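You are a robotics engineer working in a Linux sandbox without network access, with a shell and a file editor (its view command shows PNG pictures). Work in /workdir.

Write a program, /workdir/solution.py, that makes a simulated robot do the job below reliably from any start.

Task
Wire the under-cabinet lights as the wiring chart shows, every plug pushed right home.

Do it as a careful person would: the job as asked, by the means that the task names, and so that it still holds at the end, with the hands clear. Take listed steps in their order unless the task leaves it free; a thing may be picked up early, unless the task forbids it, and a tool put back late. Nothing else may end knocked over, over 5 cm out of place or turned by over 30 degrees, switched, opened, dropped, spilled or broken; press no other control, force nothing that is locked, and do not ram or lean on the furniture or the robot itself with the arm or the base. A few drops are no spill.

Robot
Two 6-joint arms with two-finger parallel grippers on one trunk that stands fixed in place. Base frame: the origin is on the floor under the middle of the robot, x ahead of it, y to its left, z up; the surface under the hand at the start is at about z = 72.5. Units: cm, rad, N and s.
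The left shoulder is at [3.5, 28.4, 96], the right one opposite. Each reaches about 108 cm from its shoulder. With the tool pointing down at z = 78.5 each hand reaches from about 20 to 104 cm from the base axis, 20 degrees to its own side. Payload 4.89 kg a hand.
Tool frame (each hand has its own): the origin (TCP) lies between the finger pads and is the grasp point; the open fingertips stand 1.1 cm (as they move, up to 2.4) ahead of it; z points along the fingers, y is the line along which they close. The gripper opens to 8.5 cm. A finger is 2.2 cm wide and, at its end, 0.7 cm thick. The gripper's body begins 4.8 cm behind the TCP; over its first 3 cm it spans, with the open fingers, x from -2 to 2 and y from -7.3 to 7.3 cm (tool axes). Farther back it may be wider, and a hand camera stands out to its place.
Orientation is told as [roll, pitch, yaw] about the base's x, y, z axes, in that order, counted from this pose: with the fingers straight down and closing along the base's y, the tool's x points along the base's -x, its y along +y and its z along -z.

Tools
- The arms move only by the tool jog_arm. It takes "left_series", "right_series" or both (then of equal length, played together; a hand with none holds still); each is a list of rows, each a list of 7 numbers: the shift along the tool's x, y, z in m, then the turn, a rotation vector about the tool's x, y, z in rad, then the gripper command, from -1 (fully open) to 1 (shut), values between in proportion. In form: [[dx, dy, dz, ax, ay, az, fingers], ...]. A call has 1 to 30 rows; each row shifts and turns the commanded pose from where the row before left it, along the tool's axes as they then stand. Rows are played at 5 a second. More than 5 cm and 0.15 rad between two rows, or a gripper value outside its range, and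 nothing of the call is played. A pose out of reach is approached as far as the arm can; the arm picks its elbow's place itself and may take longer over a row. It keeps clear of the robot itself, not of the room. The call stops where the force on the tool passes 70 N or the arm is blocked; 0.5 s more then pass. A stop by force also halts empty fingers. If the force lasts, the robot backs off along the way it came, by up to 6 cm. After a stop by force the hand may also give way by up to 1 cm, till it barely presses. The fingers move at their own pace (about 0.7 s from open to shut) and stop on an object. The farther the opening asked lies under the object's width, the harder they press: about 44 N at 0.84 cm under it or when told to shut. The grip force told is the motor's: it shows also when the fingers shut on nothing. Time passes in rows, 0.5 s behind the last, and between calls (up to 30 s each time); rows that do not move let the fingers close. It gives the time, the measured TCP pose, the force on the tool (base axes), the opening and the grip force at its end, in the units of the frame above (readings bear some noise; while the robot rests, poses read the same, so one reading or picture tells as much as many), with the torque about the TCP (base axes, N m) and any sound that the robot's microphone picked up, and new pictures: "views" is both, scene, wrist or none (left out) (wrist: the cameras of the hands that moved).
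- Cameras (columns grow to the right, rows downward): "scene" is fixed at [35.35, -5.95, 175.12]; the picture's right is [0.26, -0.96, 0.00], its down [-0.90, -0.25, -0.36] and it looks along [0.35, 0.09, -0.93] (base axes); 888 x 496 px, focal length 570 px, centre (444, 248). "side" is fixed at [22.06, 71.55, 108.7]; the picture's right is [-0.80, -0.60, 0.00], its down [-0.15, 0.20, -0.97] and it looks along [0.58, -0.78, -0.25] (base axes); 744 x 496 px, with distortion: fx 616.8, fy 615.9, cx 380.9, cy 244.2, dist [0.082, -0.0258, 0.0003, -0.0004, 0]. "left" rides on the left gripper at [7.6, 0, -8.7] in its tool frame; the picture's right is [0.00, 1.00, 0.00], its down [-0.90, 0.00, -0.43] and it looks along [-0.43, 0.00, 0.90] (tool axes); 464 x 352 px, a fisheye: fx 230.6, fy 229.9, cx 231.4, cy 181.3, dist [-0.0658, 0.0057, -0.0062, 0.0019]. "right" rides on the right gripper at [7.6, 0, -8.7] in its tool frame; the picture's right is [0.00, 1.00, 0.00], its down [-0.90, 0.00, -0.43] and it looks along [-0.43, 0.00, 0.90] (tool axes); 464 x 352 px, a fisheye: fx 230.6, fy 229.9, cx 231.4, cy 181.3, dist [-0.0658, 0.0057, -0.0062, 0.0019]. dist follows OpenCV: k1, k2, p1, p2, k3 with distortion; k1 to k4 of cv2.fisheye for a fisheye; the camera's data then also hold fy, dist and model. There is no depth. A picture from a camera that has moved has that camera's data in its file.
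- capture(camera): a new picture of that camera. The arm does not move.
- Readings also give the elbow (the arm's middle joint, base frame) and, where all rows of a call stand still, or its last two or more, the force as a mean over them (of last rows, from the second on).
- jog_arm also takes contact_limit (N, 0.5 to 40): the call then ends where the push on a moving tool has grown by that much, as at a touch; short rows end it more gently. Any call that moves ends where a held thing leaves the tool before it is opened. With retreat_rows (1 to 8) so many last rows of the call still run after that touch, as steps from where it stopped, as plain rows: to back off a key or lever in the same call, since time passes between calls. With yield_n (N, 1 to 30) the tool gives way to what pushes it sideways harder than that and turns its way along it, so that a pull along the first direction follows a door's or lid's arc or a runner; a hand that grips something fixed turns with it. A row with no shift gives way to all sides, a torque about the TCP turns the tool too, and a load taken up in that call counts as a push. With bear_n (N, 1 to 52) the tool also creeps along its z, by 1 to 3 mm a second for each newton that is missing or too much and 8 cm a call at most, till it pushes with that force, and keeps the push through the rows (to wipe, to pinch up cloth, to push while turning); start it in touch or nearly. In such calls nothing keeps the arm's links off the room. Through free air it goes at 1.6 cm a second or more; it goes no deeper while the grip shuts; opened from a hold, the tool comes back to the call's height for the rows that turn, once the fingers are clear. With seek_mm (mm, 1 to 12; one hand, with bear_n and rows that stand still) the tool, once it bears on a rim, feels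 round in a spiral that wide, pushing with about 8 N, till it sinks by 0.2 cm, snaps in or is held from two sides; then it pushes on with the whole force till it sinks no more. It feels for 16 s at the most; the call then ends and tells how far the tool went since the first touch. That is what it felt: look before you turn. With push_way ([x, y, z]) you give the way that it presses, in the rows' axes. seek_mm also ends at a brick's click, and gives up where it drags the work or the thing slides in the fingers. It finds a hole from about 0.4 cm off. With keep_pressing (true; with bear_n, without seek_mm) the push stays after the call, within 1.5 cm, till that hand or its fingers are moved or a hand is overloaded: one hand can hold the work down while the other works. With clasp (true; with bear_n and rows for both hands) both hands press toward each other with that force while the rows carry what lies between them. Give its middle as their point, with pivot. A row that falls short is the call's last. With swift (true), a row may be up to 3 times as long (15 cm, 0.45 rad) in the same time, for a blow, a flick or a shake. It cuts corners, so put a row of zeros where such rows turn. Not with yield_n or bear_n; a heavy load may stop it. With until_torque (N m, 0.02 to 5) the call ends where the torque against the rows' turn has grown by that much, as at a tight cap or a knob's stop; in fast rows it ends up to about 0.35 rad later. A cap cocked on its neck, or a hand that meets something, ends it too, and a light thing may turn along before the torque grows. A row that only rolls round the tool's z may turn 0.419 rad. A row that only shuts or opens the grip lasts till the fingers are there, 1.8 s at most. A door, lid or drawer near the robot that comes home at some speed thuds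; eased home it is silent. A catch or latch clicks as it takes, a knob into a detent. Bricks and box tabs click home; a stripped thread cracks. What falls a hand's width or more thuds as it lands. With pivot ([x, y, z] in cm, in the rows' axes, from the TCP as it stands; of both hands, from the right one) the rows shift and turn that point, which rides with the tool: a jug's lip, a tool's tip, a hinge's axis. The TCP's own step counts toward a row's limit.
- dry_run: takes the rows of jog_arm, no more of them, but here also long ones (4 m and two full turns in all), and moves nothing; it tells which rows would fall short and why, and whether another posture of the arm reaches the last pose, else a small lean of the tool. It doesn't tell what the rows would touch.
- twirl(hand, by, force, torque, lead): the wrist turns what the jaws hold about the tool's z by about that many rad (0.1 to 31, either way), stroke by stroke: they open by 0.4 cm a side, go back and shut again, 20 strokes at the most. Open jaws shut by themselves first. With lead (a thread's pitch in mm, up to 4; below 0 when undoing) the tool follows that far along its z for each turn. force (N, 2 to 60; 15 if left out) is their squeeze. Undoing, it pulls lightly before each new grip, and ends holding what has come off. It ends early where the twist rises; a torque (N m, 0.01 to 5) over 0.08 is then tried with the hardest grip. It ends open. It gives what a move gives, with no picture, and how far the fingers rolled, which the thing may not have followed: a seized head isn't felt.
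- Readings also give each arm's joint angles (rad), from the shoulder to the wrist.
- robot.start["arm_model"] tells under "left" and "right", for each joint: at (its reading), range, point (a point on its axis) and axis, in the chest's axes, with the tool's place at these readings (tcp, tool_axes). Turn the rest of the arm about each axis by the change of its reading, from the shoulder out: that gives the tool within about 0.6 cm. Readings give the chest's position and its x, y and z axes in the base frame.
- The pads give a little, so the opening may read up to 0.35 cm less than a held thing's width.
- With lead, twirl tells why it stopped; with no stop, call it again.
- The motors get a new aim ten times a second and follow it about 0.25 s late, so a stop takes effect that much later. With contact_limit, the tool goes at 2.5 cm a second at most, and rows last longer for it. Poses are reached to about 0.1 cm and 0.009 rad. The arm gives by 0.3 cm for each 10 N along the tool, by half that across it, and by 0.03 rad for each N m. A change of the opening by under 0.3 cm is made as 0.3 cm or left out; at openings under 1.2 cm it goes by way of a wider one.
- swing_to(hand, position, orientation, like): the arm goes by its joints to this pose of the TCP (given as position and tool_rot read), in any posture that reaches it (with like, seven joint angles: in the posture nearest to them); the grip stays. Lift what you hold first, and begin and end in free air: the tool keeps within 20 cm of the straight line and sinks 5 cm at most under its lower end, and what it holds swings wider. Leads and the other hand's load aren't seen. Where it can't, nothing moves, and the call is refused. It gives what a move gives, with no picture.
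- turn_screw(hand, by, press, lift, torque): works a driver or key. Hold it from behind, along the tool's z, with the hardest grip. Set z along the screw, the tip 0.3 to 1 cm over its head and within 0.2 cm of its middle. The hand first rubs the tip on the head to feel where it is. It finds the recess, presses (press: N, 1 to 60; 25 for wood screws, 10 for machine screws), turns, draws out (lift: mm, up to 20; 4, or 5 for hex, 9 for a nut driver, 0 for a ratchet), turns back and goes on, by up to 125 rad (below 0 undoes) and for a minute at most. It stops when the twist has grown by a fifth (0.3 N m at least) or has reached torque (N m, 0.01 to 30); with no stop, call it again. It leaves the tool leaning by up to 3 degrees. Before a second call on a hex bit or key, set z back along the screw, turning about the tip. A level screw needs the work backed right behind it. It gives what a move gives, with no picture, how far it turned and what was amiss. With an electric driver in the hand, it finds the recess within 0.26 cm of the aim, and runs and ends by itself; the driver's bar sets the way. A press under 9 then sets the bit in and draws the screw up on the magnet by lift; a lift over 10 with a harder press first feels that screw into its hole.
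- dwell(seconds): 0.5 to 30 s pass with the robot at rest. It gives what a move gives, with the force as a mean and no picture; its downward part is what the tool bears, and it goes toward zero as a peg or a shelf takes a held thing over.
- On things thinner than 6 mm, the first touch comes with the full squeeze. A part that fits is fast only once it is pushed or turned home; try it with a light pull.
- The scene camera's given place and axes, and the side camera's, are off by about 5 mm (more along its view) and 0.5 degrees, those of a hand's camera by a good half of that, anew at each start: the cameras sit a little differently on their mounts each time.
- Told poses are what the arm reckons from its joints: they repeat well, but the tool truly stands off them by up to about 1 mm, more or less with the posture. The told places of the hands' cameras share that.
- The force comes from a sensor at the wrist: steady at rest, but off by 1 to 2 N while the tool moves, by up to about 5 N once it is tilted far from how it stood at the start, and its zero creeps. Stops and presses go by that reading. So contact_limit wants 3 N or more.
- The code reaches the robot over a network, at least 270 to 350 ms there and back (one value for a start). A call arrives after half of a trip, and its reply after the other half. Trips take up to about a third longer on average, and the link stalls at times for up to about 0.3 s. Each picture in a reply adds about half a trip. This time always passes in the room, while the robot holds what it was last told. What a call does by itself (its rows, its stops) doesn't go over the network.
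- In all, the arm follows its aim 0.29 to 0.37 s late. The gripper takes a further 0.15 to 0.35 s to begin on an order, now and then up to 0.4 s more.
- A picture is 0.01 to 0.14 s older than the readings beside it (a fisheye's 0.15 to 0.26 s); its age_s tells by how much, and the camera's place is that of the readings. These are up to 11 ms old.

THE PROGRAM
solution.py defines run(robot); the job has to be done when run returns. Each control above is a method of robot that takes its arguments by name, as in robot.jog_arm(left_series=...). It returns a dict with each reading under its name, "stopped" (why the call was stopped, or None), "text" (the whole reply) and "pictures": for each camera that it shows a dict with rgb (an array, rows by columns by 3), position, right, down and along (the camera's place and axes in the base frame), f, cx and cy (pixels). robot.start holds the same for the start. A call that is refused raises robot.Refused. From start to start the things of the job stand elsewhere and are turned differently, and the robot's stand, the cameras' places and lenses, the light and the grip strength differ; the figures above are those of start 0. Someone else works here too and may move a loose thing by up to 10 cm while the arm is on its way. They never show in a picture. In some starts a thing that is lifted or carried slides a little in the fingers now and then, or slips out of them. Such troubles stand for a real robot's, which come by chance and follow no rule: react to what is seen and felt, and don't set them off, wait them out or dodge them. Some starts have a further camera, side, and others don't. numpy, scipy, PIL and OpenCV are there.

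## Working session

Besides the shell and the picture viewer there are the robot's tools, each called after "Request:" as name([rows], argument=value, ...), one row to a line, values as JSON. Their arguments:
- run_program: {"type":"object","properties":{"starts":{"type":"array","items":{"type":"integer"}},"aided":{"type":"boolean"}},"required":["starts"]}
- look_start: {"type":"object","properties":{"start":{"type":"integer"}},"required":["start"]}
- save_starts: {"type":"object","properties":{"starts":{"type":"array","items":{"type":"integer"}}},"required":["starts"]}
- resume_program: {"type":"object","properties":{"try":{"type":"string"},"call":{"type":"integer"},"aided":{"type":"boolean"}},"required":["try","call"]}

Start 0 reads:
t: 0.0
left_position: [61.17, 18.0, 104.94]
left_tool_rot: [0.0, -0.002, -0.003]
left_force: [0.0, 0.0, 0.0]
left_torque: [0.0, 0.0, 0.0]
left_finger_gap: 8.51
left_grasp_force: 0.1
left_joint angles: [0.185, 0.243, 0.0, 1.536, 1.78, 1.571, 0.183]
left_elbow: [16.01, 39.4, 137.2]
right_position: [58.22, -28.05, 106.58]
right_tool_rot: [0.0, 0.0, -0.002]
right_force: [0.0, 0.0, 0.0]
right_torque: [0.0, 0.0, 0.0]
right_finger_gap: 8.51
right_grasp_force: 0.0
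right_joint angles: [0.01, 0.093, 0.0, 1.672, 1.765, 1.571, 0.012]
right_elbow: [9.9, -41.3, 138.3]
chest position: [-0.0, -0.02, 95.99]
chest axes: [[1.0, -0.0004, 0.0], [0.0004, 1.0, 0.0], [0.0, 0.0, 1.0]]
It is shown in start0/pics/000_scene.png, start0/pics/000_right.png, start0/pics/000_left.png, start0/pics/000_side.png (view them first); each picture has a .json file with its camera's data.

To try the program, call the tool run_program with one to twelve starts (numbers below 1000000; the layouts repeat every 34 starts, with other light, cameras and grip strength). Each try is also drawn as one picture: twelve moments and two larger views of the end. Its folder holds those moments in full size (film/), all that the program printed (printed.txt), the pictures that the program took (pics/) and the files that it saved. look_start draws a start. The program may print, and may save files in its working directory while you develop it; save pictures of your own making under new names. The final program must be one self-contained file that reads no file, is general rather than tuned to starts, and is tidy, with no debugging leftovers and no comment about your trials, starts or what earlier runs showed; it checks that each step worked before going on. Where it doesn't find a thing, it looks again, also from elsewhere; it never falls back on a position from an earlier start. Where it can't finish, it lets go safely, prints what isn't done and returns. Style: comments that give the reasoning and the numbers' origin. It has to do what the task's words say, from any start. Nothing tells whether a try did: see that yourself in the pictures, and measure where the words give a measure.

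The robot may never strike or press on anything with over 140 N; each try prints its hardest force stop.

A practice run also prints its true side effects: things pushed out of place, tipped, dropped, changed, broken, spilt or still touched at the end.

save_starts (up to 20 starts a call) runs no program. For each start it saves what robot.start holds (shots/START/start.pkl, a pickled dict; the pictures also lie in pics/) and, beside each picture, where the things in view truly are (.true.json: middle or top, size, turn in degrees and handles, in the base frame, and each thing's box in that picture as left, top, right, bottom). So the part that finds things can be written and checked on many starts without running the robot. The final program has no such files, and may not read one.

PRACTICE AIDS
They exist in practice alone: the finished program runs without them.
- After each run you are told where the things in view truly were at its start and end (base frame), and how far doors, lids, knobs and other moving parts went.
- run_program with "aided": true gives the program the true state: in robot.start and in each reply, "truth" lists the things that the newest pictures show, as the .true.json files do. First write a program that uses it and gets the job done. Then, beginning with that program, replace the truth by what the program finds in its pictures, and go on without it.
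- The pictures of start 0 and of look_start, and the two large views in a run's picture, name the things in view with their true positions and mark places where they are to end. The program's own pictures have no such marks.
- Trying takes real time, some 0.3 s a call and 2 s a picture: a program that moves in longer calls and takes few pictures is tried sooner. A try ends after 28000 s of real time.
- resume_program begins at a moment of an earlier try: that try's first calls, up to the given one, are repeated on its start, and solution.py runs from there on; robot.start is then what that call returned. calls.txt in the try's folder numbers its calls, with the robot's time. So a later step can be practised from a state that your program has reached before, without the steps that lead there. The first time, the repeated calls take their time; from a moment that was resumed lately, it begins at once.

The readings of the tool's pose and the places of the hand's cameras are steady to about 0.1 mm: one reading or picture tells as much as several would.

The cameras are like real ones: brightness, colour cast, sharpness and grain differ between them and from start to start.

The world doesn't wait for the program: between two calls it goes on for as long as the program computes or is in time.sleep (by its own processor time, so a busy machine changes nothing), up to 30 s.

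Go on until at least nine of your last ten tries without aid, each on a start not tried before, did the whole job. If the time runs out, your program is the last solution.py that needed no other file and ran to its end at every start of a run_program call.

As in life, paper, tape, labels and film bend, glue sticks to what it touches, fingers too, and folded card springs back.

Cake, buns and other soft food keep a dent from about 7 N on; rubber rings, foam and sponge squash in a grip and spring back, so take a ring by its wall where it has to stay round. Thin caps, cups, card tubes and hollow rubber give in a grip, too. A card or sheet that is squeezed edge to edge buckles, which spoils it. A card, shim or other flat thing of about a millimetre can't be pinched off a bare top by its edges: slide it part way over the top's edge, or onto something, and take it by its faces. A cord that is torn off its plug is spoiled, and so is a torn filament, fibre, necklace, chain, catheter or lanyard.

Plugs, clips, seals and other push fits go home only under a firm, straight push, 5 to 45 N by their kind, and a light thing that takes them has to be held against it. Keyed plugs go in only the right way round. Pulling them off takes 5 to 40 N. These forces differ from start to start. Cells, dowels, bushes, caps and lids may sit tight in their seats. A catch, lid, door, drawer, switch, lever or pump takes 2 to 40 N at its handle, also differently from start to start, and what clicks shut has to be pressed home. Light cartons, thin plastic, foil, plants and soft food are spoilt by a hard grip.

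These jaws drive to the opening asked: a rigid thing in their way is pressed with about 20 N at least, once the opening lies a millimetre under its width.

```bash
cd /workdir; ls -laR . | head -50; for f in start0/pics/*.json; do echo $f; cat $f; echo; done; nproc; free -g; python3 -V; python3 -c "import cv2, scipy, numpy; print(cv2.__version__, scipy.__version__, numpy.__version__)"
```

```text
.:
total 16
drwxr-xr-x  4 agent agent 4096 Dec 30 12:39 .
drwxr-xr-x 22 root  root  4096 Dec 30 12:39 ..
drwxr-xr-x  2 agent agent 4096 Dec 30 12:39 pics
drwxr-xr-x  3 agent agent 4096 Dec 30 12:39 start0

./pics:
total 8
drwxr-xr-x 2 agent agent 4096 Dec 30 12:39 .
drwxr-xr-x 4 agent agent 4096 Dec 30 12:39 ..

./start0:
total 12
drwxr-xr-x 3 agent agent 4096 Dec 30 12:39 .
drwxr-xr-x 4 agent agent 4096 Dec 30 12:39 ..
drwxr-xr-x 2 agent agent 4096 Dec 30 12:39 pics

./start0/pics:
total 1640
drwxr-xr-x 2 agent agent   4096 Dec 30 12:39 .
drwxr-xr-x 3 agent agent   4096 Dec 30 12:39 ..
-rw-r--r-- 1 agent agent    269 Jan  1  1970 000_left.json
-rw-r--r-- 1 agent agent 256535 Jan  1  1970 000_left.png
-rw-r--r-- 1 agent agent    267 Jan  1  1970 000_right.json
-rw-r--r-- 1 agent agent 215017 Jan  1  1970 000_right.png
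-rw-r--r-- 1 agent agent    192 Jan  1  1970 000_scene.json
-rw-r--r-- 1 agent agent 683425 Jan  1  1970 000_scene.png
-rw-r--r-- 1 agent agent    272 Jan  1  1970 000_side.json
-rw-r--r-- 1 agent agent 492273 Jan  1  1970 000_side.png
start0/pics/000_left.json
{"position": [53.6, 18.04, 113.64], "right": [0.002, 1.0, 0.0002], "down": [0.9026, -0.0019, 0.4305], "along": [0.4305, -0.0007, -0.9026], "f": 230.6, "cx": 231.4, "cy": 181.3, "fy": 229.9, "dist": [-0.0658, 0.0057, -0.0062, 0.0019], "model": "fisheye", "age_s": 0.193}
start0/pics/000_right.json
{"position": [50.55, -28.07, 115.34], "right": [0.0001, 1.0, -0.0004], "down": [0.9033, 0.0, 0.429], "along": [0.429, -0.0004, -0.9033], "f": 230.6, "cx": 231.4, "cy": 181.3, "fy": 229.9, "dist": [-0.0658, 0.0057, -0.0062, 0.0019], "model": "fisheye", "age_s": 0.165}
start0/pics/000_scene.json
{"position": [35.35, -5.95, 175.12], "right": [0.2638, -0.9646, 0.0], "down": [-0.9, -0.2462, -0.3598], "along": [0.3471, 0.0949, -0.933], "f": 569.7, "cx": 444.0, "cy": 248.0, "age_s": 0.047}
start0/pics/000_side.json
{"position": [22.06, 71.55, 108.7], "right": [-0.7999, -0.6002, 0.0], "down": [-0.1482, 0.1976, -0.969], "along": [0.5816, -0.7751, -0.247], "f": 616.8, "cx": 380.9, "cy": 244.2, "fy": 615.9, "dist": [0.082, -0.0258, 0.0003, -0.0004, 0], "model": "radial", "age_s": 0.037}
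2
               total        used        free      shared  buff/cache   available
Mem:               3           0           3           0           0           3
Swap:              0           0           0
Python 3.13.15
4.12.0 1.16.1 2.3.5
```

View /workdir/start0/pics/000_scene.png

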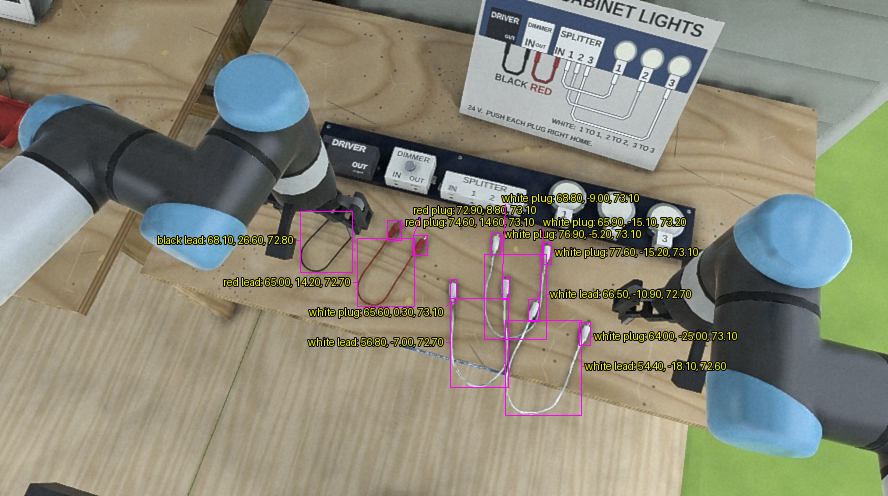

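View /workdir/start0/pics/000_right.png

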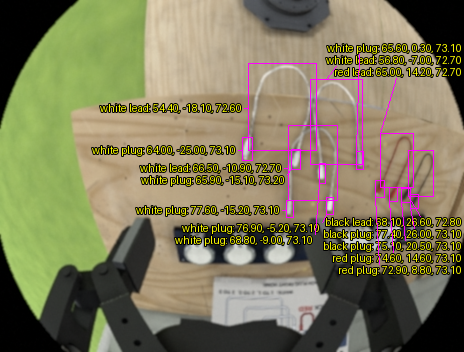

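View /workdir/start0/pics/000_left.png

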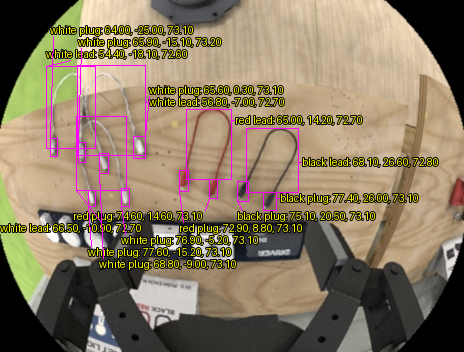

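View /workdir/start0/pics/000_side.png

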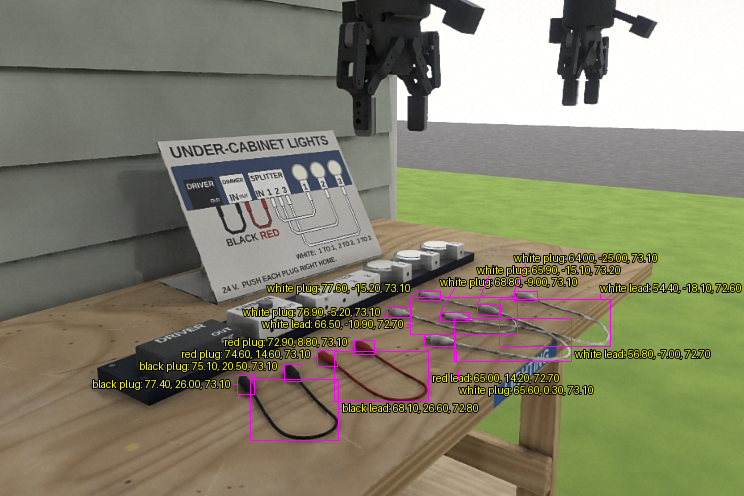

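Request:
save_starts(starts=[0,1,2,3,4,5,6,7,8,9,10,11,12,13,14,15,16,17,18,19])

```text
shots/0: start.pkl, pics/000_scene.true.json, pics/000_right.true.json, pics/000_left.true.json, pics/000_side.true.json
shots/1: start.pkl, pics/000_scene.true.json, pics/000_right.true.json, pics/000_left.true.json, pics/000_side.true.json
shots/2: start.pkl, pics/000_scene.true.json, pics/000_right.true.json, pics/000_left.true.json, pics/000_side.true.json
shots/3: start.pkl, pics/000_scene.true.json, pics/000_right.true.json, pics/000_left.true.json, pics/000_side.true.json
shots/4: start.pkl, pics/000_scene.true.json, pics/000_right.true.json, pics/000_left.true.json, pics/000_side.true.json
shots/5: start.pkl, pics/000_scene.true.json, pics/000_right.true.json, pics/000_left.true.json, pics/000_side.true.json
shots/6: start.pkl, pics/000_scene.true.json, pics/000_right.true.json, pics/000_left.true.json, pics/000_side.true.json
shots/7: start.pkl, pics/000_scene.true.json, pics/000_right.true.json, pics/000_left.true.json, pics/000_side.true.json
shots/8: start.pkl, pics/000_scene.true.json, pics/000_right.true.json, pics/000_left.true.json, pics/000_side.true.json
shots/9: start.pkl, pics/000_scene.true.json, pics/000_right.true.json, pics/000_left.true.json, pics/000_side.true.json
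shots/10: start.pkl, pics/000_scene.true.json, pics/000_right.true.json, pics/000_left.true.json, pics/000_side.true.json
shots/11: start.pkl, pics/000_scene.true.json, pics/000_right.true.json, pics/000_left.true.json, pics/000_side.true.json
shots/12: start.pkl, pics/000_scene.true.json, pics/000_right.true.json, pics/000_left.true.json, pics/000_side.true.json
shots/13: start.pkl, pics/000_scene.true.json, pics/000_right.true.json, pics/000_left.true.json, pics/000_side.true.json
shots/14: start.pkl, pics/000_scene.true.json, pics/000_right.true.json, pics/000_left.true.json, pics/000_side.true.json
shots/15: start.pkl, pics/000_scene.true.json, pics/000_right.true.json, pics/000_left.true.json, pics/000_side.true.json
shots/16: start.pkl, pics/000_scene.true.json, pics/000_right.true.json, pics/000_left.true.json, pics/000_side.true.json
shots/17: start.pkl, pics/000_scene.true.json, pics/000_right.true.json, pics/000_left.true.json, pics/000_side.true.json
shots/18: start.pkl, pics/000_scene.true.json, pics/000_right.true.json, pics/000_left.true.json, pics/000_side.true.json
shots/19: start.pkl, pics/000_scene.true.json, pics/000_right.true.json, pics/000_left.true.json, pics/000_side.true.json
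```

```bash
cd /workdir; ls -R shots/0; cat shots/0/pics/000_scene.true.json; echo; python3 -c "
import pickle
s=pickle.load(open('shots/0/start.pkl','rb'))
for k,v in s.items():
    if k=='pictures':
        for c,p in v.items(): print(c,{a:(b if a!='rgb' else b.shape) for a,b in p.items()})
    else: print(k, v)
"
```

```text
shots/0:
pics
start.pkl

shots/0/pics:
000_left.json
000_left.png
000_left.true.json
000_right.json
000_right.png
000_right.true.json
000_scene.json
000_scene.png
000_scene.true.json
000_side.json
000_side.png
000_side.true.json
{"time_s": 0.0, "things": [{"name": "black lead", "centre": [68.1, 26.6, 72.8], "corners": [[73.2, 21.3, 73.1], [75.6, 26.8, 73.1], [64.4, 30.2, 72.7], [62.7, 26.2, 72.7]], "top_z": 73.1, "box": [300, 211, 352, 272]}, {"name": "black plug", "centre": [77.4, 26.0, 73.1], "size": [1.3, 1.3, 4.5], "yaw": -113.0, "tilt": 90, "foot_top_z": [72.5, 73.8]}, {"name": "black plug", "centre": [75.1, 20.5, 73.1], "size": [1.3, 1.3, 4.5], "yaw": -113.0, "tilt": 90, "foot_top_z": [72.5, 73.8]}, {"name": "red lead", "centre": [65.0, 14.2, 72.7], "corners": [[70.9, 9.4, 73.1], [72.6, 15.2, 73.1], [60.7, 17.5, 72.7], [59.4, 13.3, 72.7]], "top_z": 73.1, "box": [357, 238, 414, 306]}, {"name": "red plug", "centre": [74.6, 14.6, 73.1], "size": [1.3, 1.3, 4.5], "yaw": -106.0, "tilt": 90, "foot_top_z": [72.5, 73.8], "box": [387, 220, 401, 240]}, {"name": "red plug", "centre": [72.9, 8.8, 73.1], "size": [1.3, 1.3, 4.5], "yaw": -106.0, "tilt": 90, "foot_top_z": [72.5, 73.8], "box": [413, 235, 427, 255]}, {"name": "white lead", "centre": [66.5, -10.9, 72.7], "corners": [[61.1, -14.2, 72.7], [75.6, -15.3, 73.1], [74.9, -5.4, 73.1], [60.3, -8.6, 72.7]], "top_z": 73.1, "box": [484, 254, 546, 339]}, {"name": "white plug", "centre": [76.9, -5.2, 73.1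], "size": [1.3, 1.3, 4.5], "yaw": -86.0, "tilt": 90, "foot_top_z": [72.5, 73.8], "box": [491, 233, 500, 254]}, {"name": "white plug", "centre": [77.6, -15.2, 73.1], "size": [1.3, 1.3, 4.5], "yaw": -86.0, "tilt": 90, "foot_top_z": [72.5, 73.8], "box": [543, 242, 551, 264]}, {"name": "white lead", "centre": [56.8, -7.0, 72.7], "corners": [[52.0, -11.1, 72.5], [66.8, -9.4, 73.1], [63.7, -0.2, 73.1], [50.3, -5.8, 72.4]], "top_z": 73.1, "box": [450, 298, 508, 387]}, {"name": "white plug", "centre": [65.6, 0.3, 73.1], "size": [1.3, 1.3, 4.5], "yaw": -75.0, "tilt": 90, "foot_top_z": [72.5, 73.8], "box": [450, 279, 456, 302]}, {"name": "white plug", "centre": [68.8, -9.0, 73.1], "size": [1.3, 1.3, 4.5], "yaw": -79.0, "tilt": 90, "foot_top_z": [72.4, 73.9], "box": [502, 276, 509, 299]}, {"name": "white lead", "centre": [54.4, -18.1, 72.6], "corners": [[62.0, -24.6, 73.1], [63.9, -14.8, 73.2], [49.4, -14.1, 72.1], [48.4, -19.9, 71.9]], "top_z": 73.2, "box": [505, 320, 581, 415]}, {"name": "white plug", "centre": [65.9, -15.1, 73.2], "size": [1.3, 1.3, 4.5], "yaw": -99.0, "tilt": 88, "foot_top_z": [72.4, 73.9], "box": [528, 299, 539, 321]}, {"name": "white plug", "centre": [64.0, -25.0, 73.1], "size": [1.3, 1.3, 4.5], "yaw": -101.0, "tilt": 90, "foot_top_z": [72.4, 73.8], "box": [579, 322, 590, 345]}]}
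stopped None
text t: 0.0
left_position: [61.17, 18.0, 104.94]
left_tool_rot: [0.0, -0.002, -0.003]
left_force: [0.0, 0.0, 0.0]
left_torque: [0.0, 0.0, 0.0]
left_finger_gap: 8.51
left_grasp_force: 0.1
left_joint angles: [0.185, 0.243, 0.0, 1.536, 1.78, 1.571, 0.183]
left_elbow: [16.01, 39.4, 137.2]
right_position: [58.22, -28.05, 106.58]
right_tool_rot: [0.0, 0.0, -0.002]
right_force: [0.0, 0.0, 0.0]
right_torque: [0.0, 0.0, 0.0]
right_finger_gap: 8.51
right_grasp_force: 0.0
right_joint angles: [0.01, 0.093, 0.0, 1.672, 1.765, 1.571, 0.012]
right_elbow: [9.9, -41.3, 138.3]
chest position: [-0.0, -0.02, 95.99]
chest axes: [[1.0, -0.0004, 0.0], [0.0004, 1.0, 0.0], [0.0, 0.0, 1.0]]
t 0.0
left_position [61.17, 18.0, 104.94]
left_tool_rot [0.0, -0.002, -0.003]
left_force [0.0, 0.0, 0.0]
left_torque [0.0, 0.0, 0.0]
left_finger_gap 8.51
left_grasp_force 0.1
left_joint angles [0.185, 0.243, 0.0, 1.536, 1.78, 1.571, 0.183]
left_elbow [16.01, 39.4, 137.2]
right_position [58.22, -28.05, 106.58]
right_tool_rot [0.0, 0.0, -0.002]
right_force [0.0, 0.0, 0.0]
right_torque [0.0, 0.0, 0.0]
right_finger_gap 8.51
right_grasp_force 0.0
right_joint angles [0.01, 0.093, 0.0, 1.672, 1.765, 1.571, 0.012]
right_elbow [9.9, -41.3, 138.3]
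chest position [-0.0, -0.02, 95.99]
chest axes [[1.0, -0.0004, 0.0], [0.0004, 1.0, 0.0], [0.0, 0.0, 1.0]]
scene {'position': array([ 35.35,  -5.95, 175.12]), 'right': array([ 0.2638, -0.9646,  0.    ]), 'down': array([-0.9   , -0.2462, -0.3598]), 'along': array([ 0.3471,  0.0949, -0.933 ]), 'f': 569.7, 'cx': 444.0, 'cy': 248.0, 'age_s': 0.047, 'rgb': (496, 888, 3)}
right {'position': array([ 50.55, -28.07, 115.34]), 'right': array([ 1.e-04,  1.e+00, -4.e-04]), 'down': array([0.9033, 0.    , 0.429 ]), 'along': array([ 4.290e-01, -4.000e-04, -9.033e-01]), 'f': 230.6, 'cx': 231.4, 'cy': 181.3, 'fy': 229.9, 'dist': array([-0.0658,  0.0057, -0.0062,  0.0019]), 'model': 'fisheye', 'age_s': 0.165, 'rgb': (352, 464, 3)}
left {'position': array([ 53.6 ,  18.04, 113.64]), 'right': array([2.e-03, 1.e+00, 2.e-04]), 'down': array([ 0.9026, -0.0019,  0.4305]), 'along': array([ 4.305e-01, -7.000e-04, -9.026e-01]), 'f': 230.6, 'cx': 231.4, 'cy': 181.3, 'fy': 229.9, 'dist': array([-0.0658,  0.0057, -0.0062,  0.0019]), 'model': 'fisheye', 'age_s': 0.193, 'rgb': (352, 464, 3)}
side {'position': array([ 22.06,  71.55, 108.7 ]), 'right': array([-0.7999, -0.6002,  0.    ]), 'down': array([-0.1482,  0.1976, -0.969 ]), 'along': array([ 0.5816, -0.7751, -0.247 ]), 'f': 616.8, 'cx': 380.9, 'cy': 244.2, 'fy': 615.9, 'dist': array([ 0.082 , -0.0258,  0.0003, -0.0004,  0.    ]), 'model': 'radial', 'age_s': 0.037, 'rgb': (496, 744, 3)}
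arm_model {'left': {'at': [0.185, 0.24347, 0.0, 1.53589, 1.78058, 1.5708, 0.18256], 'range': [[-2.96706, 2.96706], [-1.65806, 1.95477], [0.0, 0.0], [0.03491, 2.86234], [-1.15192, 4.76475], [-2.96706, 2.96706], [-3.05433, 3.05433]], 'point': [[6.0, 42.0, 0.0], [3.46, 28.44, 0.0], [3.46, 28.44, 0.0], [15.94, 39.43, 41.25], [53.64, 32.37, 33.13], [51.3, 19.89, 33.13], [61.14, 18.04, 23.15]], 'axis': [[0.0, 0.0, -1.0], [0.184, 0.9829, 0.0], [0.0, 0.0, 0.0], [0.184, 0.9829, 0.0], [-0.184, -0.9829, 0.0], [0.9829, -0.184, 0.0013], [-0.0013, 0.0002, 1.0]], 'slides': [False, False, False, False, False, False, False], 'tcp': [61.16, 18.04, 8.94], 'tool_axes': [[-1.0, 0.0025, -0.0013], [0.0025, 1.0, -0.0002], [0.0013, -0.0002, -1.0]]}, 'right': {'at': [0.011, 0.09215, 0.0, 1.67185, 1.76366, 1.57115, 0.01152], 'range': [[-2.96706, 2.96706], [-1.65806, 1.95477], [0.0, 0.0], [0.03491, 2.86234], [-1.15192, 4.76475], [-2.96706, 2.96706], [-3.05433, 3.05433]], 'point': [[6.0, -42.0, 0.0], [5.85, -28.2, 0.0], [5.85, -28.2, 0.0], [9.9, -41.26, 42.32], [48.37, -40.83, 34.79], [48.23, -28.13, 34.79], [58.23, -28.03, 24.79]], 'axis': [[0.0, 0.0, 1.0], [-0.011, 0.9999, 0.0], [0.0, 0.0, 0.0], [-0.011, 0.9999, 0.0], [0.011, -0.9999, 0.0], [-0.9999, -0.011, 0.0003], [-0.0003, -0.0004, -1.0]], 'slides': [False, False, False, False, False, False, False], 'tcp': [58.22, -28.03, 10.58], 'tool_axes': [[-1.0, 0.0005, 0.0003], [0.0005, 1.0, -0.0004], [-0.0003, -0.0004, -1.0]]}}
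```

Request:
save_starts(starts=[20,21,22,23,24,25,26,27,28,29,30,31,32,33])

```text
shots/20: start.pkl, pics/000_scene.true.json, pics/000_right.true.json, pics/000_left.true.json, pics/000_side.true.json
shots/21: start.pkl, pics/000_scene.true.json, pics/000_right.true.json, pics/000_left.true.json, pics/000_side.true.json
shots/22: start.pkl, pics/000_scene.true.json, pics/000_right.true.json, pics/000_left.true.json, pics/000_side.true.json
shots/23: start.pkl, pics/000_scene.true.json, pics/000_right.true.json, pics/000_left.true.json, pics/000_side.true.json
shots/24: start.pkl, pics/000_scene.true.json, pics/000_right.true.json, pics/000_left.true.json, pics/000_side.true.json
shots/25: start.pkl, pics/000_scene.true.json, pics/000_right.true.json, pics/000_left.true.json, pics/000_side.true.json
shots/26: start.pkl, pics/000_scene.true.json, pics/000_right.true.json, pics/000_left.true.json, pics/000_side.true.json
shots/27: start.pkl, pics/000_scene.true.json, pics/000_right.true.json, pics/000_left.true.json, pics/000_side.true.json
shots/28: start.pkl, pics/000_scene.true.json, pics/000_right.true.json, pics/000_left.true.json, pics/000_side.true.json
shots/29: start.pkl, pics/000_scene.true.json, pics/000_right.true.json, pics/000_left.true.json, pics/000_side.true.json
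shots/30: start.pkl, pics/000_scene.true.json, pics/000_right.true.json, pics/000_left.true.json, pics/000_side.true.json
shots/31: start.pkl, pics/000_scene.true.json, pics/000_right.true.json, pics/000_left.true.json, pics/000_side.true.json
shots/32: start.pkl, pics/000_scene.true.json, pics/000_right.true.json, pics/000_left.true.json, pics/000_side.true.json
shots/33: start.pkl, pics/000_scene.true.json, pics/000_right.true.json, pics/000_left.true.json, pics/000_side.true.json
```

```bash
cd /workdir; mkdir -p tmp; cat > tools.py <<'E'
import pickle, json, numpy as np, cv2
from PIL import Image
def load(s): return pickle.load(open(f'/workdir/shots/{s}/start.pkl','rb'))
def save(name, rgb): Image.fromarray(np.ascontiguousarray(rgb).astype(np.uint8)).save('/workdir/tmp/'+name)
def grid(ims, cols):
    h=max(i.shape[0] for i in ims); w=max(i.shape[1] for i in ims)
    rows=(len(ims)+cols-1)//cols
    o=np.zeros((rows*h,cols*w,3),np.uint8)
    for k,i in enumerate(ims):
        if i.ndim==2: i=np.dstack([i]*3)
        o[k//cols*h:k//cols*h+i.shape[0],k%cols*w:k%cols*w+i.shape[1]]=i
    return o
def lab(im,t):
    im=np.ascontiguousarray(im).copy(); cv2.putText(im,str(t),(5,22),0,0.8,(255,255,0),2); return im
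E
python3 -c "
from tools import *
for g in range(0,34,6):
    save(f'g{g}.png',grid([lab(load(s)['pictures']['scene']['rgb'],s) for s in range(g,min(34,g+6))],2))
for s in range(34):
    S=load(s); p=S['pictures']
    print(s,list(p),S['left_position'],S['right_position'],S['chest position'],p['scene']['position'],p['scene']['along'],p['scene']['f'],p['scene']['rgb'].shape,p['left']['f'],p['left']['rgb'].shape,p['left'].get('model'),p['right']['f'],p['right']['rgb'].shape,p['right'].get('model'))
"
```

```text
0 ['scene', 'right', 'left', 'side'] [61.17, 18.0, 104.94] [58.22, -28.05, 106.58] [-0.0, -0.02, 95.99] [ 35.35  -5.95 175.12] [ 0.3471  0.0949 -0.933 ] 569.7 (496, 888, 3) 230.6 (352, 464, 3) fisheye 230.6 (352, 464, 3) fisheye
1 ['scene', 'right', 'left', 'side'] [58.85, 31.13, 108.15] [71.27, -31.98, 98.81] [-0.01, 0.01, 95.99] [ 52.19   6.56 181.  ] [ 1.734e-01  2.000e-04 -9.849e-01] 540.9 (496, 888, 3) 230.6 (352, 464, 3) fisheye 230.6 (352, 464, 3) fisheye
2 ['scene', 'right', 'left', 'side'] [58.94, 23.75, 109.26] [67.07, -44.02, 101.58] [0.01, -0.0, 96.0] [ 29.84 -14.01 212.24] [ 0.3016  0.0188 -0.9533] 681.4 (496, 888, 3) 230.6 (352, 464, 3) fisheye 230.6 (352, 464, 3) fisheye
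3 ['scene', 'right', 'left', 'side'] [53.66, 16.21, 108.31] [51.12, -34.04, 102.55] [-0.01, 0.01, 96.0] [ 35.89 -11.48 175.48] [ 0.3676 -0.0127 -0.9299] 592.6 (496, 888, 3) 230.6 (352, 464, 3) fisheye 230.6 (352, 464, 3) fisheye
4 ['scene', 'right', 'left', 'side'] [56.75, 20.81, 107.66] [62.73, -24.9, 106.27] [0.01, 0.0, 96.01] [ 55.13  12.82 179.17] [ 0.2101 -0.108  -0.9717] 533.3 (496, 888, 3) 230.6 (352, 464, 3) fisheye 230.6 (352, 464, 3) fisheye
5 ['scene', 'right', 'left', 'side'] [58.35, 14.18, 100.49] [69.06, -41.19, 107.09] [-0.0, 0.0, 95.99] [ 60.24  -4.18 182.  ] [ 0.1576 -0.054  -0.986 ] 484.7 (496, 888, 3) 230.6 (352, 464, 3) fisheye 230.6 (352, 464, 3) fisheye
6 ['scene', 'right', 'left', 'side'] [54.46, 13.3, 99.08] [54.19, -24.53, 100.27] [0.01, 0.02, 95.99] [ 50.75   1.57 179.95] [ 0.1913 -0.0128 -0.9815] 549.0 (496, 888, 3) 230.6 (352, 464, 3) fisheye 230.6 (352, 464, 3) fisheye
7 ['scene', 'right', 'left', 'side'] [54.66, 12.4, 100.96] [68.59, -41.56, 99.38] [0.0, 0.01, 96.03] [ 54.66  -6.54 182.67] [ 0.1372 -0.023  -0.9903] 586.1 (496, 888, 3) 230.6 (352, 464, 3) fisheye 230.6 (352, 464, 3) fisheye
8 ['scene', 'right', 'left', 'side'] [53.12, 17.82, 108.75] [60.65, -29.16, 99.28] [0.0, 0.01, 96.0] [ 59.32  12.72 179.88] [ 0.2049 -0.1435 -0.9682] 502.1 (496, 888, 3) 230.6 (352, 464, 3) fisheye 230.6 (352, 464, 3) fisheye
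9 ['scene', 'right', 'left', 'side'] [69.95, 39.89, 104.4] [54.15, -14.62, 103.36] [0.0, 0.0, 95.99] [ 53.35  22.61 178.6 ] [ 0.2136 -0.0697 -0.9744] 509.8 (496, 888, 3) 230.6 (352, 464, 3) fisheye 230.6 (352, 464, 3) fisheye
10 ['scene', 'right', 'left', 'side'] [57.85, 36.23, 105.37] [54.98, -10.71, 105.07] [0.0, 0.0, 95.98] [ 55.33 -21.04 176.66] [ 0.1438  0.2948 -0.9447] 581.3 (496, 888, 3) 230.6 (352, 464, 3) fisheye 230.6 (352, 464, 3) fisheye
11 ['scene', 'right', 'left', 'side'] [68.91, 27.0, 101.42] [62.83, -22.5, 103.07] [0.02, -0.0, 96.01] [ 48.2    7.51 179.61] [ 0.2584 -0.0415 -0.9651] 571.3 (496, 888, 3) 230.6 (352, 464, 3) fisheye 230.6 (352, 464, 3) fisheye
12 ['scene', 'right', 'left', 'side'] [59.53, 20.32, 107.15] [63.08, -41.19, 100.17] [0.0, -0.01, 96.01] [ 59.33 -26.38 180.17] [ 0.1647  0.2045 -0.9649] 576.7 (496, 888, 3) 230.6 (352, 464, 3) fisheye 230.6 (352, 464, 3) fisheye
13 ['scene', 'right', 'left', 'side'] [60.39, 23.44, 106.58] [60.35, -21.18, 102.61] [-0.0, 0.01, 95.99] [ 45.13   0.9  178.42] [ 0.3012  0.0075 -0.9535] 609.2 (496, 888, 3) 230.6 (352, 464, 3) fisheye 230.6 (352, 464, 3) fisheye
14 ['scene', 'right', 'left', 'side'] [64.98, 29.57, 104.39] [55.41, -29.92, 104.45] [0.01, 0.0, 95.98] [ 42.14  10.92 175.66] [ 0.3458 -0.0943 -0.9336] 554.4 (496, 888, 3) 230.6 (352, 464, 3) fisheye 230.6 (352, 464, 3) fisheye
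15 ['scene', 'right', 'left', 'side'] [64.71, 38.27, 101.88] [53.84, -15.56, 107.18] [0.03, -0.0, 95.98] [ 50.76   6.44 181.99] [ 0.1823  0.0159 -0.9831] 591.0 (496, 888, 3) 230.6 (352, 464, 3) fisheye 230.6 (352, 464, 3) fisheye
16 ['scene', 'right', 'left', 'side'] [62.14, 30.48, 107.25] [59.99, -29.99, 101.3] [0.0, 0.01, 96.02] [ 59.62 -11.18 181.47] [ 0.1336  0.1095 -0.985 ] 537.3 (496, 888, 3) 230.6 (352, 464, 3) fisheye 230.6 (352, 464, 3) fisheye
17 ['scene', 'right', 'left', 'side'] [55.75, 39.06, 108.88] [58.78, -18.07, 106.82] [-0.0, -0.01, 96.01] [ 38.51  -1.21 176.06] [ 0.2997  0.1094 -0.9477] 561.4 (496, 888, 3) 230.6 (352, 464, 3) fisheye 230.6 (352, 464, 3) fisheye
18 ['scene', 'right', 'left', 'side'] [51.94, 21.13, 108.39] [63.43, -38.52, 101.38] [-0.01, 0.0, 96.0] [ 47.68 -19.09 180.29] [ 0.203   0.1604 -0.966 ] 597.6 (496, 888, 3) 230.6 (352, 464, 3) fisheye 230.6 (352, 464, 3) fisheye
19 ['scene', 'right', 'left', 'side'] [53.5, 16.75, 108.23] [57.98, -32.17, 109.13] [0.01, 0.0, 96.0] [ 85.96  -8.03 182.18] [-0.0849  0.0294 -0.996 ] 479.6 (496, 888, 3) 230.6 (352, 464, 3) fisheye 230.6 (352, 464, 3) fisheye
20 ['scene', 'right', 'left', 'side'] [55.34, 22.53, 102.03] [58.88, -24.47, 100.87] [0.01, -0.0, 96.01] [ 56.46  -9.93 182.36] [ 0.1705  0.0921 -0.9811] 546.6 (496, 888, 3) 230.6 (352, 464, 3) fisheye 230.6 (352, 464, 3) fisheye
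21 ['scene', 'right', 'left', 'side'] [70.43, 25.17, 99.52] [60.62, -30.44, 103.49] [-0.03, 0.0, 95.99] [ 39.28  -6.1  178.1 ] [ 0.305   0.0285 -0.9519] 603.4 (496, 888, 3) 230.6 (352, 464, 3) fisheye 230.6 (352, 464, 3) fisheye
22 ['scene', 'right', 'left', 'side'] [60.42, 34.65, 100.67] [60.7, -19.55, 106.72] [-0.0, -0.01, 96.0] [ 48.12  -6.55 179.09] [ 0.1961  0.2055 -0.9588] 586.1 (496, 888, 3) 230.6 (352, 464, 3) fisheye 230.6 (352, 464, 3) fisheye
23 ['scene', 'right', 'left', 'side'] [62.49, 30.96, 107.26] [59.38, -31.7, 100.67] [0.0, -0.0, 96.01] [ 44.98  -3.71 178.71] [ 0.266   0.0053 -0.9639] 566.0 (496, 888, 3) 230.6 (352, 464, 3) fisheye 230.6 (352, 464, 3) fisheye
24 ['scene', 'right', 'left', 'side'] [65.56, 39.39, 99.6] [58.15, -19.69, 99.39] [0.0, 0.01, 96.0] [ 39.99   4.14 175.16] [ 0.3713  0.0269 -0.9281] 581.9 (496, 888, 3) 230.6 (352, 464, 3) fisheye 230.6 (352, 464, 3) fisheye
25 ['scene', 'right', 'left', 'side'] [54.8, 12.09, 107.79] [50.15, -24.99, 109.32] [-0.01, -0.0, 95.99] [ 71.91 -98.79 104.38] [ 0.0409  0.9786 -0.2015] 681.4 (496, 888, 3) 230.6 (352, 464, 3) fisheye 230.6 (352, 464, 3) fisheye
26 ['scene', 'right', 'left', 'side'] [67.61, 19.01, 100.57] [54.53, -30.53, 106.79] [0.0, 0.0, 95.99] [ 54.13 -38.27 176.  ] [ 0.1687  0.309  -0.936 ] 591.0 (496, 888, 3) 230.6 (352, 464, 3) fisheye 230.6 (352, 464, 3) fisheye
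27 ['scene', 'right', 'left', 'side'] [54.72, 12.57, 100.67] [66.91, -35.03, 98.93] [0.0, -0.0, 96.0] [ 52.18  10.32 177.83] [ 0.1907 -0.1781 -0.9653] 566.8 (496, 888, 3) 230.6 (352, 464, 3) fisheye 230.6 (352, 464, 3) fisheye
28 ['scene', 'right', 'left', 'side'] [59.66, 38.36, 104.44] [55.8, -21.0, 109.01] [-0.01, 0.02, 96.0] [ 56.04   9.8  181.41] [ 0.1464  0.0092 -0.9892] 531.3 (496, 888, 3) 230.6 (352, 464, 3) fisheye 230.6 (352, 464, 3) fisheye
29 ['scene', 'right', 'left', 'side'] [67.4, 34.78, 104.61] [60.34, -21.77, 109.38] [0.01, -0.0, 96.0] [ 64.94 -17.15 180.92] [ 0.0938  0.2046 -0.9743] 546.9 (496, 888, 3) 230.6 (352, 464, 3) fisheye 230.6 (352, 464, 3) fisheye
30 ['scene', 'right', 'left', 'side'] [54.02, 25.17, 104.88] [59.87, -23.6, 105.14] [-0.0, 0.01, 96.02] [ 54.    11.   182.44] [ 0.1735 -0.0391 -0.984 ] 557.9 (496, 888, 3) 230.6 (352, 464, 3) fisheye 230.6 (352, 464, 3) fisheye
31 ['scene', 'right', 'left', 'side'] [54.19, 14.41, 101.86] [57.81, -31.71, 104.33] [-0.0, -0.01, 96.0] [ 54.24  17.81 176.19] [ 0.2224 -0.2706 -0.9366] 618.7 (496, 888, 3) 230.6 (352, 464, 3) fisheye 230.6 (352, 464, 3) fisheye
32 ['scene', 'right', 'left', 'side'] [59.22, 34.23, 103.44] [54.09, -14.56, 108.67] [-0.01, 0.01, 95.99] [ 55.76  21.02 179.58] [ 0.1709 -0.1335 -0.9762] 507.5 (496, 888, 3) 230.6 (352, 464, 3) fisheye 230.6 (352, 464, 3) fisheye
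33 ['scene', 'right', 'left', 'side'] [70.8, 25.08, 100.56] [68.76, -41.03, 107.64] [0.01, 0.02, 96.0] [ 43.08  -9.26 177.07] [ 0.3323 -0.0023 -0.9432] 602.0 (496, 888, 3) 230.6 (352, 464, 3) fisheye 230.6 (352, 464, 3) fisheye
```

View /workdir/tmp/g0.png

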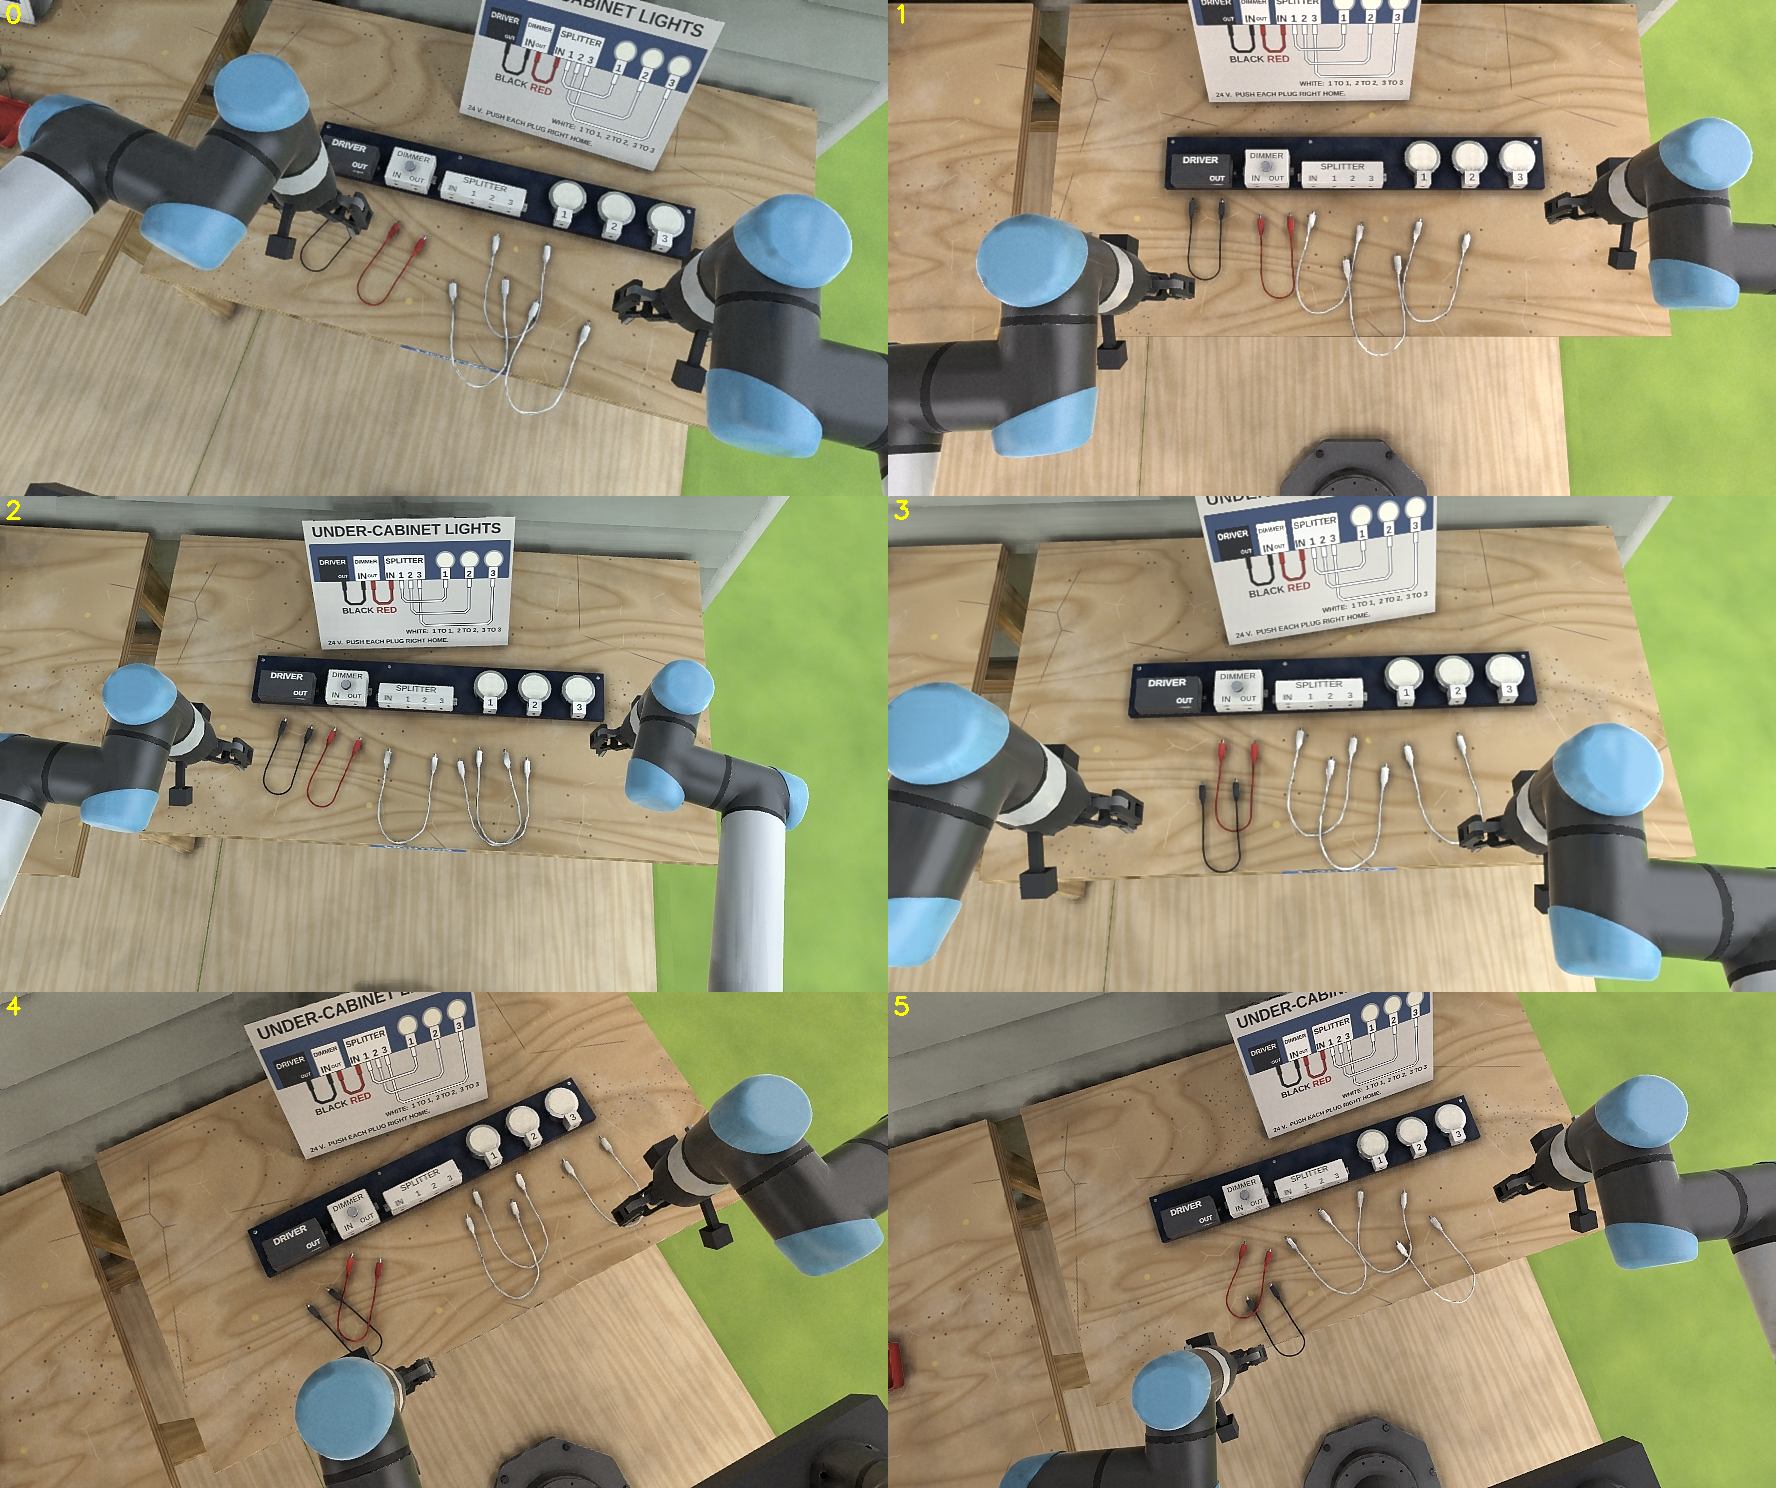

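```bash
cd /workdir; python3 -c "
from tools import *
import sys
def top(s, x0=45,x1=115,y0=-50,y1=50,k=6,z=73.5):
    p=load(s)['pictures']['scene']
    X,Y=np.meshgrid(np.arange(x1,x0,-1/k),np.arange(y1,y0,-1/k),indexing='ij')
    P=np.dstack([X,Y,X*0+z])-p['position']
    d=P@p['along']
    u=p['f']*(P@p['right'])/d+p['cx'];v=p['f']*(P@p['down'])/d+p['cy']
    return cv2.remap(p['rgb'],u.astype('f4'),v.astype('f4'),cv2.INTER_CUBIC)
for g in (6,15,24):
    save(f'g{g}.png',grid([lab(top(s),s) for s in range(g,min(34,g+(9 if g<24 else 10)))],3))
"
```

```text
(no output)
```

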